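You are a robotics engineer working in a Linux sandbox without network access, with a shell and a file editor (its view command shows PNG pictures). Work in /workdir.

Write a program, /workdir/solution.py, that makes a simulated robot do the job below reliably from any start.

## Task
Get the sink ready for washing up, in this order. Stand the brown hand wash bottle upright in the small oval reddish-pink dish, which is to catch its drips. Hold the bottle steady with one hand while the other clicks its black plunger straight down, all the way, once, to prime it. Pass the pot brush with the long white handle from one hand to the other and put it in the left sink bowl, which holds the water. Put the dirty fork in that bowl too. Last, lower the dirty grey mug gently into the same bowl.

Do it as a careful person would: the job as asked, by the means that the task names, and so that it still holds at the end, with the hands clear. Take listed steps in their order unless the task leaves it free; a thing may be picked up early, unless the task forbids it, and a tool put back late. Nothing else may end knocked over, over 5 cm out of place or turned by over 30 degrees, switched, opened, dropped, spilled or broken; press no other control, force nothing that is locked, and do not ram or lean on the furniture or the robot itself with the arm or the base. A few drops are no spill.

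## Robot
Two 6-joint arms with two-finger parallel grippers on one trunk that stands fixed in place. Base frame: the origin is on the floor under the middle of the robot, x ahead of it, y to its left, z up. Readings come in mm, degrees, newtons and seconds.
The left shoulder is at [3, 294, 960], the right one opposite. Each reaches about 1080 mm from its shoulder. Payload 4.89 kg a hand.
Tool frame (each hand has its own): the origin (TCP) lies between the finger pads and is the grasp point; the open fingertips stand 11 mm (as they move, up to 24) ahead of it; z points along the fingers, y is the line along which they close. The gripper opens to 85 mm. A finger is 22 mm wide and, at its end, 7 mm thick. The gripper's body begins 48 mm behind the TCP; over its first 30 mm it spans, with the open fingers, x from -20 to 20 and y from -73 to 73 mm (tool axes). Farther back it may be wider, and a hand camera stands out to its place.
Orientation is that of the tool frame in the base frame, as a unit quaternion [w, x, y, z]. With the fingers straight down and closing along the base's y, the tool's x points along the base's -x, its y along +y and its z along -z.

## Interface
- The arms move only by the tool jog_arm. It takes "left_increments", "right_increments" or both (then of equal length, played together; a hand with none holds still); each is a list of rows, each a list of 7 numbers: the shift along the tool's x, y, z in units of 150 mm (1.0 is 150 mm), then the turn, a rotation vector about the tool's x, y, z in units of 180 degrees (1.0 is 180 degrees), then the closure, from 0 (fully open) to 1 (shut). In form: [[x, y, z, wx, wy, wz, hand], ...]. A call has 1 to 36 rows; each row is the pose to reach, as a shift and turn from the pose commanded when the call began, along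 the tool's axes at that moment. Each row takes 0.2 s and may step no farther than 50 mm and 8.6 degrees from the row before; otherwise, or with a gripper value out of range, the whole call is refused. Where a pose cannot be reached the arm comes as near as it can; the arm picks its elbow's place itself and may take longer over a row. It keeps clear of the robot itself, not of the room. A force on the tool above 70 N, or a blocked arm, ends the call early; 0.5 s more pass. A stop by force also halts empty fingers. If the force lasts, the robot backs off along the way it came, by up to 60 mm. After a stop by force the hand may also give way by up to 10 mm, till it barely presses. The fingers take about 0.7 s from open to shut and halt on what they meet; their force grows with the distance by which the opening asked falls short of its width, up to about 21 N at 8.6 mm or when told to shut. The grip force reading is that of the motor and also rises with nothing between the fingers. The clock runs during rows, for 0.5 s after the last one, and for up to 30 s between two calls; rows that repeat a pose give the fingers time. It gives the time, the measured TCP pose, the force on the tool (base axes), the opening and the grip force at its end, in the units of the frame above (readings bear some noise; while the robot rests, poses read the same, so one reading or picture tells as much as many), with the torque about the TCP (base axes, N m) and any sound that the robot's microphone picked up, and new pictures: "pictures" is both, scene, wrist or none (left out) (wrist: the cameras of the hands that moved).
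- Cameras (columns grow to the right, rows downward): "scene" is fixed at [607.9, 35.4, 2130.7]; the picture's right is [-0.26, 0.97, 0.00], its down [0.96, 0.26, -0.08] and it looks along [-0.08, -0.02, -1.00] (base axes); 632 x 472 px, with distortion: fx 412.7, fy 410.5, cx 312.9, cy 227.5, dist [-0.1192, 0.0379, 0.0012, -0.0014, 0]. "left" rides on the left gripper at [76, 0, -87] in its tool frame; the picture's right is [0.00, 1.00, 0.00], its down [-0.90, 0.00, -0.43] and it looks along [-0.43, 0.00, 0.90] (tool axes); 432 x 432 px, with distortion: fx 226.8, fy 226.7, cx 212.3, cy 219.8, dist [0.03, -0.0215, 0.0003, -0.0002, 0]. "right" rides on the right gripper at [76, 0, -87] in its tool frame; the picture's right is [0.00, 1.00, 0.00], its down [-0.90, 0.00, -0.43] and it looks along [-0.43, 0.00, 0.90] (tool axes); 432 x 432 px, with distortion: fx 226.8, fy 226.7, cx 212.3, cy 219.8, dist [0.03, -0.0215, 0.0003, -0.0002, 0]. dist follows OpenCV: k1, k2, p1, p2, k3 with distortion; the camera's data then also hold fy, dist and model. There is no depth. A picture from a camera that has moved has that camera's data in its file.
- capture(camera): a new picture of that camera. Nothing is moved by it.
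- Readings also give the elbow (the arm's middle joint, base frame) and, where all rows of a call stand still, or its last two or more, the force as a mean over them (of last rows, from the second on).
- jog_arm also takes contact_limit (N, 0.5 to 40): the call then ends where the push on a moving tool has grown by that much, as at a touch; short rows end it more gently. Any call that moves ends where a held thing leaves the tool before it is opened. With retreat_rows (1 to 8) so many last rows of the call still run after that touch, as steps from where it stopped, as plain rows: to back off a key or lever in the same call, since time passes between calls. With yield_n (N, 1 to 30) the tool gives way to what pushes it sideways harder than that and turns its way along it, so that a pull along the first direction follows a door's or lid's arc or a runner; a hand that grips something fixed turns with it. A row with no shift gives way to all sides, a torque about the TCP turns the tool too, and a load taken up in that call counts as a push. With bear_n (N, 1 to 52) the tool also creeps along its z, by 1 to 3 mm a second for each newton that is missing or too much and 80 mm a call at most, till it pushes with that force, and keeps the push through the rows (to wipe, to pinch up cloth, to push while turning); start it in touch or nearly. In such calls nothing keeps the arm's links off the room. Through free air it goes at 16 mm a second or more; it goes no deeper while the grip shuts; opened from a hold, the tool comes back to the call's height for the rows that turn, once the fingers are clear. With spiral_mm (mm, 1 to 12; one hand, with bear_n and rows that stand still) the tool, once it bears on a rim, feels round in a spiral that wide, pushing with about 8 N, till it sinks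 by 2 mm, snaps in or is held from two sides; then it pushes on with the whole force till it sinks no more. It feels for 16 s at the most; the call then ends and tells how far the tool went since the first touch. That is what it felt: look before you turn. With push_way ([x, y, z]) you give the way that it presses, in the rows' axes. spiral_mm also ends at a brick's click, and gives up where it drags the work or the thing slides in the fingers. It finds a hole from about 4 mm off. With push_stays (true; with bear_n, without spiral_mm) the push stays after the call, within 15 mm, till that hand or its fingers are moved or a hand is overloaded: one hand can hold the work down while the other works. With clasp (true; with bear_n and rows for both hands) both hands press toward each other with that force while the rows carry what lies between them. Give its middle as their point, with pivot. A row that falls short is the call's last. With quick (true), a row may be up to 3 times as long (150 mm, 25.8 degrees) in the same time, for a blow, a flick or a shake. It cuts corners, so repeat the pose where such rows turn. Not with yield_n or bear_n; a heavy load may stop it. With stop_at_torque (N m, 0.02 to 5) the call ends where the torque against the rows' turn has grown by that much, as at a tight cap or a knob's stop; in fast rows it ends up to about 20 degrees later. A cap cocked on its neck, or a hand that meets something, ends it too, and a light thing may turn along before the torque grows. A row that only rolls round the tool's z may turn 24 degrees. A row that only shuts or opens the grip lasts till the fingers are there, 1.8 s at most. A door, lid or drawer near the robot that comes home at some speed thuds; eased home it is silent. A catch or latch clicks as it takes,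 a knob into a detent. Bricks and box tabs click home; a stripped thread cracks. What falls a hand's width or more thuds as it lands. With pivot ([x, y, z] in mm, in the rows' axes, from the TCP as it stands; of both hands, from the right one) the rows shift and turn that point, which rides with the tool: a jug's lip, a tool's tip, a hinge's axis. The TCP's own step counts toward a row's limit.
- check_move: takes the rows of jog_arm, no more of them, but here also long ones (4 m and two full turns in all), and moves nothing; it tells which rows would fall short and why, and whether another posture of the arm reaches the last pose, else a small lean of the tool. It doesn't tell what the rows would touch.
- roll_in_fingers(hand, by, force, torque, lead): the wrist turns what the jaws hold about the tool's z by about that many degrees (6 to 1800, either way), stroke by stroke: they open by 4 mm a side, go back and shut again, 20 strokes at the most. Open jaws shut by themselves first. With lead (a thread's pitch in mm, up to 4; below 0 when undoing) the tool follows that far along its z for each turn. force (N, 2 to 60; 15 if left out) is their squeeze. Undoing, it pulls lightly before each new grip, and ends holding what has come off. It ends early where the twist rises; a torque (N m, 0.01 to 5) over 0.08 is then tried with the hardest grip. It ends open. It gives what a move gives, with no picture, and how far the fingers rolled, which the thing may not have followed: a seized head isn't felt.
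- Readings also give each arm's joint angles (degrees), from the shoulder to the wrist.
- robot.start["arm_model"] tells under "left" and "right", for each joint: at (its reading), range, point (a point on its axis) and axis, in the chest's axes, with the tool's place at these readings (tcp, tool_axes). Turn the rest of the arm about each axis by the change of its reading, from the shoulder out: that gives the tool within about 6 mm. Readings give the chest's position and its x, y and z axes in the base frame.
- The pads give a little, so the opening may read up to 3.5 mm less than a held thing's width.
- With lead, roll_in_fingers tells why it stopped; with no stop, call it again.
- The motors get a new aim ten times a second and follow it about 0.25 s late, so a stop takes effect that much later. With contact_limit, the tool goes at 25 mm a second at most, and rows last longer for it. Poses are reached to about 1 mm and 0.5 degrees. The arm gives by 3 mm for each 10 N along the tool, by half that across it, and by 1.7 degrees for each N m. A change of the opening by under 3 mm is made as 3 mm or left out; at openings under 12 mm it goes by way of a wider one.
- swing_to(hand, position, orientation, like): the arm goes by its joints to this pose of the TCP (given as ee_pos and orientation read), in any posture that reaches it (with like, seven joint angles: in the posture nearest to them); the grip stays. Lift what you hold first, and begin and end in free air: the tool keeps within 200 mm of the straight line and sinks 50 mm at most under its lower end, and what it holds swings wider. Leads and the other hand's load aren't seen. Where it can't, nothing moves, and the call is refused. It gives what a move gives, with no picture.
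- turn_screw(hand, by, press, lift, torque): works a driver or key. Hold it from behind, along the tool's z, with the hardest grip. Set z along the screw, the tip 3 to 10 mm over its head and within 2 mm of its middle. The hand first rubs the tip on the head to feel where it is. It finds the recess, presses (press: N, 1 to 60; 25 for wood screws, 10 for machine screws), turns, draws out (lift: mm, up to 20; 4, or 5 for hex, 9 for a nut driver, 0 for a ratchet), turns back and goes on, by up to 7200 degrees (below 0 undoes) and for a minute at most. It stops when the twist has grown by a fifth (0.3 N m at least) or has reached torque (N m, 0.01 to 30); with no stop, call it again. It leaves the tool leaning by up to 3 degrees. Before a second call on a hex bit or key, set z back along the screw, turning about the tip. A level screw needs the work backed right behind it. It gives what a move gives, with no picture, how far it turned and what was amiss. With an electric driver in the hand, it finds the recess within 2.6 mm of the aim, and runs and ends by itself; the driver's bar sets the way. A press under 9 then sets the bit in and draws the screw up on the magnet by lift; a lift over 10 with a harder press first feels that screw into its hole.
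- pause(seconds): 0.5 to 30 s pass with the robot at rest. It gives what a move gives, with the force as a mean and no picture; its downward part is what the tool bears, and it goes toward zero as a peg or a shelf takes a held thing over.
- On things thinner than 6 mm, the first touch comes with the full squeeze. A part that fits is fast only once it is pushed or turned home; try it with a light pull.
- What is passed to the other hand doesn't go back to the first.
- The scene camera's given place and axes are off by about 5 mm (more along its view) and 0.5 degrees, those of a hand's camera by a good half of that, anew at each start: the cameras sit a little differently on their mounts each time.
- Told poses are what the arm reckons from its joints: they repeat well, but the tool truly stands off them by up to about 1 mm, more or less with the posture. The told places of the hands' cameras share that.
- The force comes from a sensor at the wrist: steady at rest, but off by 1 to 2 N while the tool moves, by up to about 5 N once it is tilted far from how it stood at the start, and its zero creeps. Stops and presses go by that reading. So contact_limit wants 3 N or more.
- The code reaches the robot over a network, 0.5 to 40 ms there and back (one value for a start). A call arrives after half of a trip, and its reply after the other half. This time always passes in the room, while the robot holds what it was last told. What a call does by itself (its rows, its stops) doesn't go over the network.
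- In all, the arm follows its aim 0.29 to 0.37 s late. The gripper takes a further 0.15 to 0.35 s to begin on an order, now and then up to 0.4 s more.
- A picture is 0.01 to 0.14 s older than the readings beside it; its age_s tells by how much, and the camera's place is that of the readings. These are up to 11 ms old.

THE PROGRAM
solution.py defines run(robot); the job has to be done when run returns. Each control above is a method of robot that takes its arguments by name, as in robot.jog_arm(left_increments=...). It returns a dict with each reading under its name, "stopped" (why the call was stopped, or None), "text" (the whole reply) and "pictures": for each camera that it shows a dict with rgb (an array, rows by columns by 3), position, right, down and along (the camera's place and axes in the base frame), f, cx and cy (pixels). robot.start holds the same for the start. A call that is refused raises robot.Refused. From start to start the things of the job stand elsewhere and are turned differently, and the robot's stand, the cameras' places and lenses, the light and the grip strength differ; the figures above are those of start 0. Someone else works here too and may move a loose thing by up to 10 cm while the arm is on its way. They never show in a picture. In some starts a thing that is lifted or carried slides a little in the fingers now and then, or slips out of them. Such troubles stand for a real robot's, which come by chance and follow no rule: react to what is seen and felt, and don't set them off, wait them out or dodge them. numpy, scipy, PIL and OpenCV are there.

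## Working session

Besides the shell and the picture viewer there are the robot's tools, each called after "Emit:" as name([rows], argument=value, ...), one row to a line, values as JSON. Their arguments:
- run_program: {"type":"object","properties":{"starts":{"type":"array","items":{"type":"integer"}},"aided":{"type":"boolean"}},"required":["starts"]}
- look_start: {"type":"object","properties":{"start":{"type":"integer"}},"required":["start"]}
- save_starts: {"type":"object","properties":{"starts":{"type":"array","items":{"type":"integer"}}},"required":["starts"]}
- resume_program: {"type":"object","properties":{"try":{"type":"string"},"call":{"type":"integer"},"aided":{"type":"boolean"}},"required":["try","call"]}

Start 0 reads:
t: 0.0
left_ee_pos: [364.0, 133.3, 1313.7]
left_orientation: [0.0, 0.0, 1.0, 0.0]
left_contact_force: [0.0, 0.0, 0.0]
left_moment: [0.0, 0.0, 0.0]
left_width: 85.3
left_grip_force: 0.0
left_joint angles: [24.6, -7.5, 0.0, 71.1, 63.6, 90.0, 24.6]
left_elbow: [7.0, 436.9, 1381.0]
right_ee_pos: [369.8, -118.1, 1292.7]
right_orientation: [0.0, 0.001, 1.0, 0.0]
right_contact_force: [0.0, 0.0, 0.0]
right_moment: [0.0, 0.0, 0.0]
right_width: 85.3
right_grip_force: 0.0
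right_joint angles: [26.2, -6.8, 0.0, 73.9, 67.2, 90.0, 26.3]
right_elbow: [12.1, -436.0, 1382.0]
chest position: [-0.2, 0.0, 960.1]
chest axes: [[1.0, -0.0002, 0.0], [0.0002, 1.0, 0.0], [0.0, 0.0, 1.0]]
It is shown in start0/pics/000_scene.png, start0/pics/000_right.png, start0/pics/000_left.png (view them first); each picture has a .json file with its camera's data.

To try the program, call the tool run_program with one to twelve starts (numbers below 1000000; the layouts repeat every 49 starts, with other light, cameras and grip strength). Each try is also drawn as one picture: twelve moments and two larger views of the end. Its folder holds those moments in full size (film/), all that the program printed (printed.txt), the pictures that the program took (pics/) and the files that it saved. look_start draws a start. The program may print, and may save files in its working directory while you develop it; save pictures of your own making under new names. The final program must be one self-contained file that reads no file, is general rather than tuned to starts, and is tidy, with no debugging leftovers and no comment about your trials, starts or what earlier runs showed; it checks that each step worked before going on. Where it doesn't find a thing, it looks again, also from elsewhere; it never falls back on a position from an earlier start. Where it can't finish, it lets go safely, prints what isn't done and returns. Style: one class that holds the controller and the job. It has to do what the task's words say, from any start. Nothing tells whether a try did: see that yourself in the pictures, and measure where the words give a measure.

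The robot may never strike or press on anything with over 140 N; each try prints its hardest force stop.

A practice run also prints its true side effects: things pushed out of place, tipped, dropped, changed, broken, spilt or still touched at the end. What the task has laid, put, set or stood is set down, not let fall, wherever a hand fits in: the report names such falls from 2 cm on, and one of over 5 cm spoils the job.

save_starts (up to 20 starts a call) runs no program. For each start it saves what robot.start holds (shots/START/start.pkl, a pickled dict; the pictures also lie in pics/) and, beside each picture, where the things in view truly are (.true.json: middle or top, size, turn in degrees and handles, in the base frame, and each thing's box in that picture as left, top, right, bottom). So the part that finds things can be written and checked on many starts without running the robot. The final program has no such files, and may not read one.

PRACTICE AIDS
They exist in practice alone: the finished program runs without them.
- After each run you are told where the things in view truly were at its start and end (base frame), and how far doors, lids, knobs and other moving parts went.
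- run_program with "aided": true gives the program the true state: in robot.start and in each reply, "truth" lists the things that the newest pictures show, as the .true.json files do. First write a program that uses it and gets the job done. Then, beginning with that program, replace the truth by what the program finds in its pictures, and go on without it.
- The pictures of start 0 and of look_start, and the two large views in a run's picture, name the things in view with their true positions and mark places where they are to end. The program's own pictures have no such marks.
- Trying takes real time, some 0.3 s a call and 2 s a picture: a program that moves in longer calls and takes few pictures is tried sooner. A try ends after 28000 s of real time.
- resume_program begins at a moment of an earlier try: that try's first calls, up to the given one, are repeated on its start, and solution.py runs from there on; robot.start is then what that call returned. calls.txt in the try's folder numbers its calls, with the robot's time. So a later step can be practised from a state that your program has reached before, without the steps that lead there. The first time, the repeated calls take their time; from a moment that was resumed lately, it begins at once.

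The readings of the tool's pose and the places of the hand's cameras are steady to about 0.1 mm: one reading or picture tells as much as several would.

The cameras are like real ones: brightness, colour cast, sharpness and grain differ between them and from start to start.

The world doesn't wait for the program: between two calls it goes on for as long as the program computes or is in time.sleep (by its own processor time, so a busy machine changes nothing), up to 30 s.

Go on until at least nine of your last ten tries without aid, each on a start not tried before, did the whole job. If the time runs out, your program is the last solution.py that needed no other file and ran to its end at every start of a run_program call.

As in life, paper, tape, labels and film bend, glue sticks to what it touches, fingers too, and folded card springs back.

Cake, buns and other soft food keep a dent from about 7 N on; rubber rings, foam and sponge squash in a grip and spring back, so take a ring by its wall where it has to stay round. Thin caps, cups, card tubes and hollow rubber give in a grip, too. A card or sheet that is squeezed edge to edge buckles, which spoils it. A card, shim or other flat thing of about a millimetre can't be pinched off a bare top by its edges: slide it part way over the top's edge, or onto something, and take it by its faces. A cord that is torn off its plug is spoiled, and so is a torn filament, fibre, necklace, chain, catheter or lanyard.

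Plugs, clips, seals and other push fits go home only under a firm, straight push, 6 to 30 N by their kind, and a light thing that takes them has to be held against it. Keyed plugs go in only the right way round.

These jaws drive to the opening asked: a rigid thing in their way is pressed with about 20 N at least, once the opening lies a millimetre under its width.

```bash
cd /workdir; ls -laR . | head -50; cat start0/pics/*.json; nproc; free -g; python3 -V; pip list 2>/dev/null
```

```text
.:
total 16
drwxr-xr-x  4 agent agent 4096 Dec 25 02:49 .
drwxr-xr-x 22 root  root  4096 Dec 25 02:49 ..
drwxr-xr-x  2 agent agent 4096 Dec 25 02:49 pics
drwxr-xr-x  3 agent agent 4096 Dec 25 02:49 start0

./pics:
total 8
drwxr-xr-x 2 agent agent 4096 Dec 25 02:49 .
drwxr-xr-x 4 agent agent 4096 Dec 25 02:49 ..

./start0:
total 12
drwxr-xr-x 3 agent agent 4096 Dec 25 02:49 .
drwxr-xr-x 4 agent agent 4096 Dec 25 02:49 ..
drwxr-xr-x 2 agent agent 4096 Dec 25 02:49 pics

./start0/pics:
total 1088
drwxr-xr-x 2 agent agent   4096 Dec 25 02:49 .
drwxr-xr-x 3 agent agent   4096 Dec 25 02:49 ..
-rw-r--r-- 1 agent agent    268 Jan  1  1970 000_left.json
-rw-r--r-- 1 agent agent 311037 Jan  1  1970 000_left.png
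-rw-r--r-- 1 agent agent    272 Jan  1  1970 000_right.json
-rw-r--r-- 1 agent agent 275916 Jan  1  1970 000_right.png
-rw-r--r-- 1 agent agent    274 Jan  1  1970 000_scene.json
-rw-r--r-- 1 agent agent 503322 Jan  1  1970 000_scene.png
{"position": [286.9, 133.4, 1400.4], "right": [0.0007, 1.0, -0.0005], "down": [0.9029, -0.0004, 0.43], "along": [0.43, -0.0007, -0.9029], "f": 226.8, "cx": 212.3, "cy": 219.8, "fy": 226.7, "dist": [0.03, -0.0215, 0.0003, -0.0002, 0], "model": "radial", "age_s": 0.104}{"position": [293.0, -118.3, 1379.8], "right": [0.0018, 1.0, 0.0005], "down": [0.9023, -0.0019, 0.4311], "along": [0.4311, -0.0002, -0.9023], "f": 226.8, "cx": 212.3, "cy": 219.8, "fy": 226.7, "dist": [0.03, -0.0215, 0.0003, -0.0002, 0], "model": "radial", "age_s": 0.104}{"position": [607.9, 35.4, 2130.7], "right": [-0.2599, 0.9656, 0.0], "down": [0.9625, 0.2591, -0.0802], "along": [-0.0774, -0.0208, -0.9968], "f": 412.7, "cx": 312.9, "cy": 227.5, "fy": 410.5, "dist": [-0.1192, 0.0379, 0.0012, -0.0014, 0], "model": "radial", "age_s": 0.082}2
               total        used        free      shared  buff/cache   available
Mem:               3           0           3           0           0           3
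Swap:              0           0           0
Python 3.13.15
```

View /workdir/start0/pics/000_scene.png

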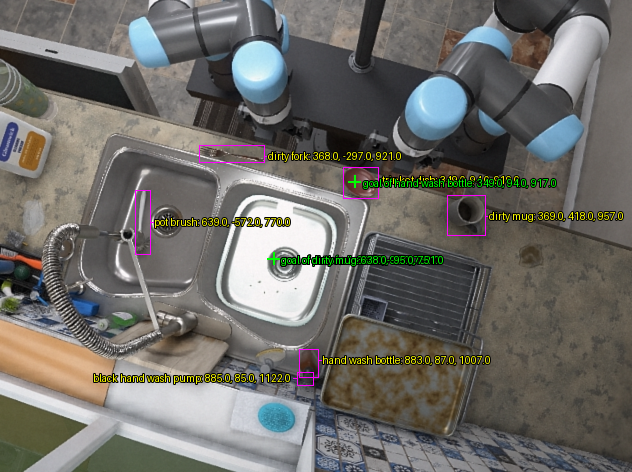

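View /workdir/start0/pics/000_left.png

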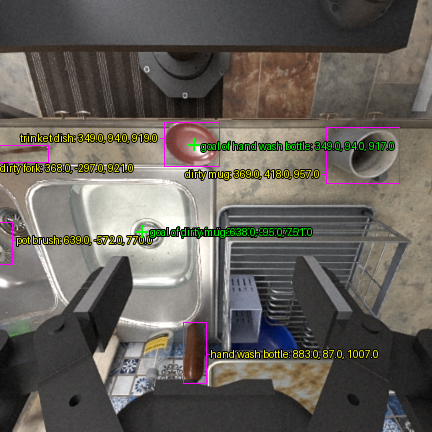

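View /workdir/start0/pics/000_right.png

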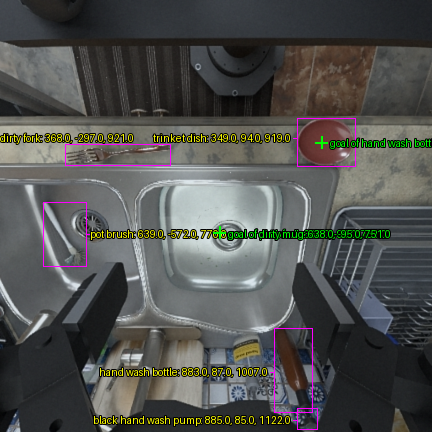

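Emit:
save_starts(starts=[0,1,2,3,4,5,6,7,8,9,10,11,12,13,14,15,16,17,18,19])

```text
shots/0: start.pkl, pics/000_scene.true.json, pics/000_right.true.json, pics/000_left.true.json
shots/1: start.pkl, pics/000_scene.true.json, pics/000_right.true.json, pics/000_left.true.json
shots/2: start.pkl, pics/000_scene.true.json, pics/000_right.true.json, pics/000_left.true.json
shots/3: start.pkl, pics/000_scene.true.json, pics/000_right.true.json, pics/000_left.true.json
shots/4: start.pkl, pics/000_scene.true.json, pics/000_right.true.json, pics/000_left.true.json
shots/5: start.pkl, pics/000_scene.true.json, pics/000_right.true.json, pics/000_left.true.json
shots/6: start.pkl, pics/000_scene.true.json, pics/000_right.true.json, pics/000_left.true.json
shots/7: start.pkl, pics/000_scene.true.json, pics/000_right.true.json, pics/000_left.true.json
shots/8: start.pkl, pics/000_scene.true.json, pics/000_right.true.json, pics/000_left.true.json
shots/9: start.pkl, pics/000_scene.true.json, pics/000_right.true.json, pics/000_left.true.json
shots/10: start.pkl, pics/000_scene.true.json, pics/000_right.true.json, pics/000_left.true.json
shots/11: start.pkl, pics/000_scene.true.json, pics/000_right.true.json, pics/000_left.true.json
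shots/12: start.pkl, pics/000_scene.true.json, pics/000_right.true.json, pics/000_left.true.json
shots/13: start.pkl, pics/000_scene.true.json, pics/000_right.true.json, pics/000_left.true.json
shots/14: start.pkl, pics/000_scene.true.json, pics/000_right.true.json, pics/000_left.true.json
shots/15: start.pkl, pics/000_scene.true.json, pics/000_right.true.json, pics/000_left.true.json
shots/16: start.pkl, pics/000_scene.true.json, pics/000_right.true.json, pics/000_left.true.json
shots/17: start.pkl, pics/000_scene.true.json, pics/000_right.true.json, pics/000_left.true.json
shots/18: start.pkl, pics/000_scene.true.json, pics/000_right.true.json, pics/000_left.true.json
shots/19: start.pkl, pics/000_scene.true.json, pics/000_right.true.json, pics/000_left.true.json
```

Emit:
save_starts(starts=[20,21,22,23,24,25,26,27,28,29,30,31,32,33,34,35,36,37,38,39])

```text
shots/20: start.pkl, pics/000_scene.true.json, pics/000_right.true.json, pics/000_left.true.json
shots/21: start.pkl, pics/000_scene.true.json, pics/000_right.true.json, pics/000_left.true.json
shots/22: start.pkl, pics/000_scene.true.json, pics/000_right.true.json, pics/000_left.true.json
shots/23: start.pkl, pics/000_scene.true.json, pics/000_right.true.json, pics/000_left.true.json
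shots/24: start.pkl, pics/000_scene.true.json, pics/000_right.true.json, pics/000_left.true.json
shots/25: start.pkl, pics/000_scene.true.json, pics/000_right.true.json, pics/000_left.true.json
shots/26: start.pkl, pics/000_scene.true.json, pics/000_right.true.json, pics/000_left.true.json
shots/27: start.pkl, pics/000_scene.true.json, pics/000_right.true.json, pics/000_left.true.json
shots/28: start.pkl, pics/000_scene.true.json, pics/000_right.true.json, pics/000_left.true.json
shots/29: start.pkl, pics/000_scene.true.json, pics/000_right.true.json, pics/000_left.true.json
shots/30: start.pkl, pics/000_scene.true.json, pics/000_right.true.json, pics/000_left.true.json
shots/31: start.pkl, pics/000_scene.true.json, pics/000_right.true.json, pics/000_left.true.json
shots/32: start.pkl, pics/000_scene.true.json, pics/000_right.true.json, pics/000_left.true.json
shots/33: start.pkl, pics/000_scene.true.json, pics/000_right.true.json, pics/000_left.true.json
shots/34: start.pkl, pics/000_scene.true.json, pics/000_right.true.json, pics/000_left.true.json
shots/35: start.pkl, pics/000_scene.true.json, pics/000_right.true.json, pics/000_left.true.json
shots/36: start.pkl, pics/000_scene.true.json, pics/000_right.true.json, pics/000_left.true.json
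shots/37: start.pkl, pics/000_scene.true.json, pics/000_right.true.json, pics/000_left.true.json
shots/38: start.pkl, pics/000_scene.true.json, pics/000_right.true.json, pics/000_left.true.json
shots/39: start.pkl, pics/000_scene.true.json, pics/000_right.true.json, pics/000_left.true.json
```

```bash
cd /workdir; ls -R shots/0; cat shots/0/pics/000_scene.true.json; echo; python3 -c "
import pickle, pprint
s=pickle.load(open('shots/0/start.pkl','rb'))
for k,v in s.items():
    if k=='pictures':
        for c,p in v.items(): print(c,{a:(b if a!='rgb' else b.shape) for a,b in p.items()})
    else: print(k, v)
"
```

```text
shots/0:
pics
start.pkl

shots/0/pics:
000_left.json
000_left.png
000_left.true.json
000_right.json
000_right.png
000_right.true.json
000_scene.json
000_scene.png
000_scene.true.json
{"time_s": 0.0, "things": [{"name": "hand wash bottle", "centre": [883.0, 87.0, 1007.0], "size": [49.0, 41.0, 187.0], "yaw": 45.0, "tilt": 0, "foot_top_z": [913.0, 1100.0], "box": [299, 349, 318, 377]}, {"name": "trinket dish", "centre": [349.0, 94.0, 919.0], "size": [110.0, 80.0, 18.0], "yaw": -107.0, "tilt": 0, "foot_top_z": [910.0, 928.0], "box": [343, 167, 378, 198]}, {"name": "black hand wash pump", "centre": [885.0, 85.0, 1122.0], "handles": [[883.0, 87.0, 1131.0]], "moves": "slides", "axis": [0.0, 0.0, -1.0], "now": -0.0, "shut_open": [0.0, 12.0], "box": [297, 372, 313, 385]}, {"name": "pot brush", "centre": [639.0, -572.0, 770.0], "size": [219.0, 65.0, 44.0], "yaw": 12.0, "tilt": 11, "foot_top_z": [740.0, 800.0], "box": [135, 190, 150, 254]}, {"name": "left sink bowl", "top": [638.0, -95.0, 751.0], "size": [260.0, 300.0], "yaw": -90.0}, {"name": "dirty fork", "centre": [368.0, -297.0, 921.0], "size": [195.0, 25.0, 22.0], "yaw": -84.0, "tilt": 0, "foot_top_z": [910.0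, 932.0], "handles": [[365.0, -270.0, 917.0]], "box": [199, 145, 264, 162]}, {"name": "dirty mug", "centre": [369.0, 418.0, 957.0], "size": [116.0, 78.0, 95.0], "yaw": 45.0, "tilt": 0, "foot_top_z": [910.0, 1005.0], "handles": [[407.0, 456.0, 965.0]], "box": [447, 195, 485, 235]}]}
stopped None
text t: 0.0
left_ee_pos: [364.0, 133.3, 1313.7]
left_orientation: [0.0, 0.0, 1.0, 0.0]
left_contact_force: [0.0, 0.0, 0.0]
left_moment: [0.0, 0.0, 0.0]
left_width: 85.3
left_grip_force: 0.0
left_joint angles: [24.6, -7.5, 0.0, 71.1, 63.6, 90.0, 24.6]
left_elbow: [7.0, 436.9, 1381.0]
right_ee_pos: [369.8, -118.1, 1292.7]
right_orientation: [0.0, 0.001, 1.0, 0.0]
right_contact_force: [0.0, 0.0, 0.0]
right_moment: [0.0, 0.0, 0.0]
right_width: 85.3
right_grip_force: 0.0
right_joint angles: [26.2, -6.8, 0.0, 73.9, 67.2, 90.0, 26.3]
right_elbow: [12.1, -436.0, 1382.0]
chest position: [-0.2, 0.0, 960.1]
chest axes: [[1.0, -0.0002, 0.0], [0.0002, 1.0, 0.0], [0.0, 0.0, 1.0]]
t 0.0
left_ee_pos [364.0, 133.3, 1313.7]
left_orientation [0.0, 0.0, 1.0, 0.0]
left_contact_force [0.0, 0.0, 0.0]
left_moment [0.0, 0.0, 0.0]
left_width 85.3
left_grip_force 0.0
left_joint angles [24.6, -7.5, 0.0, 71.1, 63.6, 90.0, 24.6]
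left_elbow [7.0, 436.9, 1381.0]
right_ee_pos [369.8, -118.1, 1292.7]
right_orientation [0.0, 0.001, 1.0, 0.0]
right_contact_force [0.0, 0.0, 0.0]
right_moment [0.0, 0.0, 0.0]
right_width 85.3
right_grip_force 0.0
right_joint angles [26.2, -6.8, 0.0, 73.9, 67.2, 90.0, 26.3]
right_elbow [12.1, -436.0, 1382.0]
chest position [-0.2, 0.0, 960.1]
chest axes [[1.0, -0.0002, 0.0], [0.0002, 1.0, 0.0], [0.0, 0.0, 1.0]]
scene {'position': array([ 607.9,   35.4, 2130.7]), 'right': array([-0.2599,  0.9656,  0.    ]), 'down': array([ 0.9625,  0.2591, -0.0802]), 'along': array([-0.0774, -0.0208, -0.9968]), 'f': 412.7, 'cx': 312.9, 'cy': 227.5, 'fy': 410.5, 'dist': array([-0.1192,  0.0379,  0.0012, -0.0014,  0.    ]), 'model': 'radial', 'age_s': 0.082, 'rgb': (472, 632, 3)}
right {'position': array([ 293. , -118.3, 1379.8]), 'right': array([1.8e-03, 1.0e+00, 5.0e-04]), 'down': array([ 0.9023, -0.0019,  0.4311]), 'along': array([ 4.311e-01, -2.000e-04, -9.023e-01]), 'f': 226.8, 'cx': 212.3, 'cy': 219.8, 'fy': 226.7, 'dist': array([ 0.03  , -0.0215,  0.0003, -0.0002,  0.    ]), 'model': 'radial', 'age_s': 0.104, 'rgb': (432, 432, 3)}
left {'position': array([ 286.9,  133.4, 1400.4]), 'right': array([ 7.e-04,  1.e+00, -5.e-04]), 'down': array([ 9.029e-01, -4.000e-04,  4.300e-01]), 'along': array([ 4.300e-01, -7.000e-04, -9.029e-01]), 'f': 226.8, 'cx': 212.3, 'cy': 219.8, 'fy': 226.7, 'dist': array([ 0.03  , -0.0215,  0.0003, -0.0002,  0.    ]), 'model': 'radial', 'age_s': 0.104, 'rgb': (432, 432, 3)}
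arm_model {'left': {'at': [24.56, -7.48, 0.0, 71.09, 63.58, 89.96, 24.56], 'range': [[-170.0, 170.0], [-95.0, 112.0], [0.0, 0.0], [2.0, 164.0], [-66.0, 273.0], [-170.0, 170.0], [-175.0, 175.0]], 'point': [[60.0, 420.0, 0.0], [2.6, 294.5, 0.0], [2.6, 294.5, 0.0], [6.7, 436.6, 421.4], [326.1, 290.7, 595.6], [273.3, 175.2, 595.6], [364.2, 133.5, 495.6]], 'axis': [[0.0, 0.0, -1.0], [0.4157, 0.9095, 0.0], [0.0, 0.0, 0.0], [0.4157, 0.9095, 0.0], [-0.4157, -0.9095, 0.0], [0.9095, -0.4157, -0.0004], [0.0006, 0.0005, 1.0]], 'slides': [False, False, False, False, False, False, False], 'tcp': [364.1, 133.5, 353.6], 'tool_axes': [[-1.0, 0.0002, 0.0006], [0.0002, 1.0, -0.0005], [-0.0006, -0.0005, -1.0]]}, 'right': {'at': [26.21, -6.76, 0.0, 73.86, 67.16, 89.97, 26.28], 'range': [[-170.0, 170.0], [-95.0, 112.0], [0.0, 0.0], [2.0, 164.0], [-66.0, 273.0], [-170.0, 170.0], [-175.0, 175.0]], 'point': [[60.0, -420.0, 0.0], [-0.9, -296.2, 0.0], [-0.9, -296.2, 0.0], [12.0, -435.8, 422.0], [336.0, -276.3, 574.6], [279.9, -162.4, 574.6], [369.7, -118.2, 474.7]], 'axis': [[0.0, 0.0, 1.0], [-0.4416, 0.8972, 0.0], [0.0, 0.0, 0.0], [-0.4416, 0.8972, 0.0], [0.4416, -0.8972, 0.0], [-0.8972, -0.4416, -0.001], [0.0006, 0.0008, -1.0]], 'slides': [False, False, False, False, False, False, False], 'tcp': [369.8, -118.0, 332.6], 'tool_axes': [[-1.0, 0.0013, -0.0006], [0.0013, 1.0, 0.0008], [0.0006, 0.0008, -1.0]]}}
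```

Emit:
save_starts(starts=[40,41,42,43,44,45,46,47,48,49,50,51,52,53,54,55,56,57,58,59])

```text
shots/40: start.pkl, pics/000_scene.true.json, pics/000_right.true.json, pics/000_left.true.json
shots/41: start.pkl, pics/000_scene.true.json, pics/000_right.true.json, pics/000_left.true.json
shots/42: start.pkl, pics/000_scene.true.json, pics/000_right.true.json, pics/000_left.true.json
shots/43: start.pkl, pics/000_scene.true.json, pics/000_right.true.json, pics/000_left.true.json
shots/44: start.pkl, pics/000_scene.true.json, pics/000_right.true.json, pics/000_left.true.json
shots/45: start.pkl, pics/000_scene.true.json, pics/000_right.true.json, pics/000_left.true.json
shots/46: start.pkl, pics/000_scene.true.json, pics/000_right.true.json, pics/000_left.true.json
shots/47: start.pkl, pics/000_scene.true.json, pics/000_right.true.json, pics/000_left.true.json
shots/48: start.pkl, pics/000_scene.true.json, pics/000_right.true.json, pics/000_left.true.json
shots/49: start.pkl, pics/000_scene.true.json, pics/000_right.true.json, pics/000_left.true.json
shots/50: start.pkl, pics/000_scene.true.json, pics/000_right.true.json, pics/000_left.true.json
shots/51: start.pkl, pics/000_scene.true.json, pics/000_right.true.json, pics/000_left.true.json
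shots/52: start.pkl, pics/000_scene.true.json, pics/000_right.true.json, pics/000_left.true.json
shots/53: start.pkl, pics/000_scene.true.json, pics/000_right.true.json, pics/000_left.true.json
shots/54: start.pkl, pics/000_scene.true.json, pics/000_right.true.json, pics/000_left.true.json
shots/55: start.pkl, pics/000_scene.true.json, pics/000_right.true.json, pics/000_left.true.json
shots/56: start.pkl, pics/000_scene.true.json, pics/000_right.true.json, pics/000_left.true.json
shots/57: start.pkl, pics/000_scene.true.json, pics/000_right.true.json, pics/000_left.true.json
shots/58: start.pkl, pics/000_scene.true.json, pics/000_right.true.json, pics/000_left.true.json
shots/59: start.pkl, pics/000_scene.true.json, pics/000_right.true.json, pics/000_left.true.json
```

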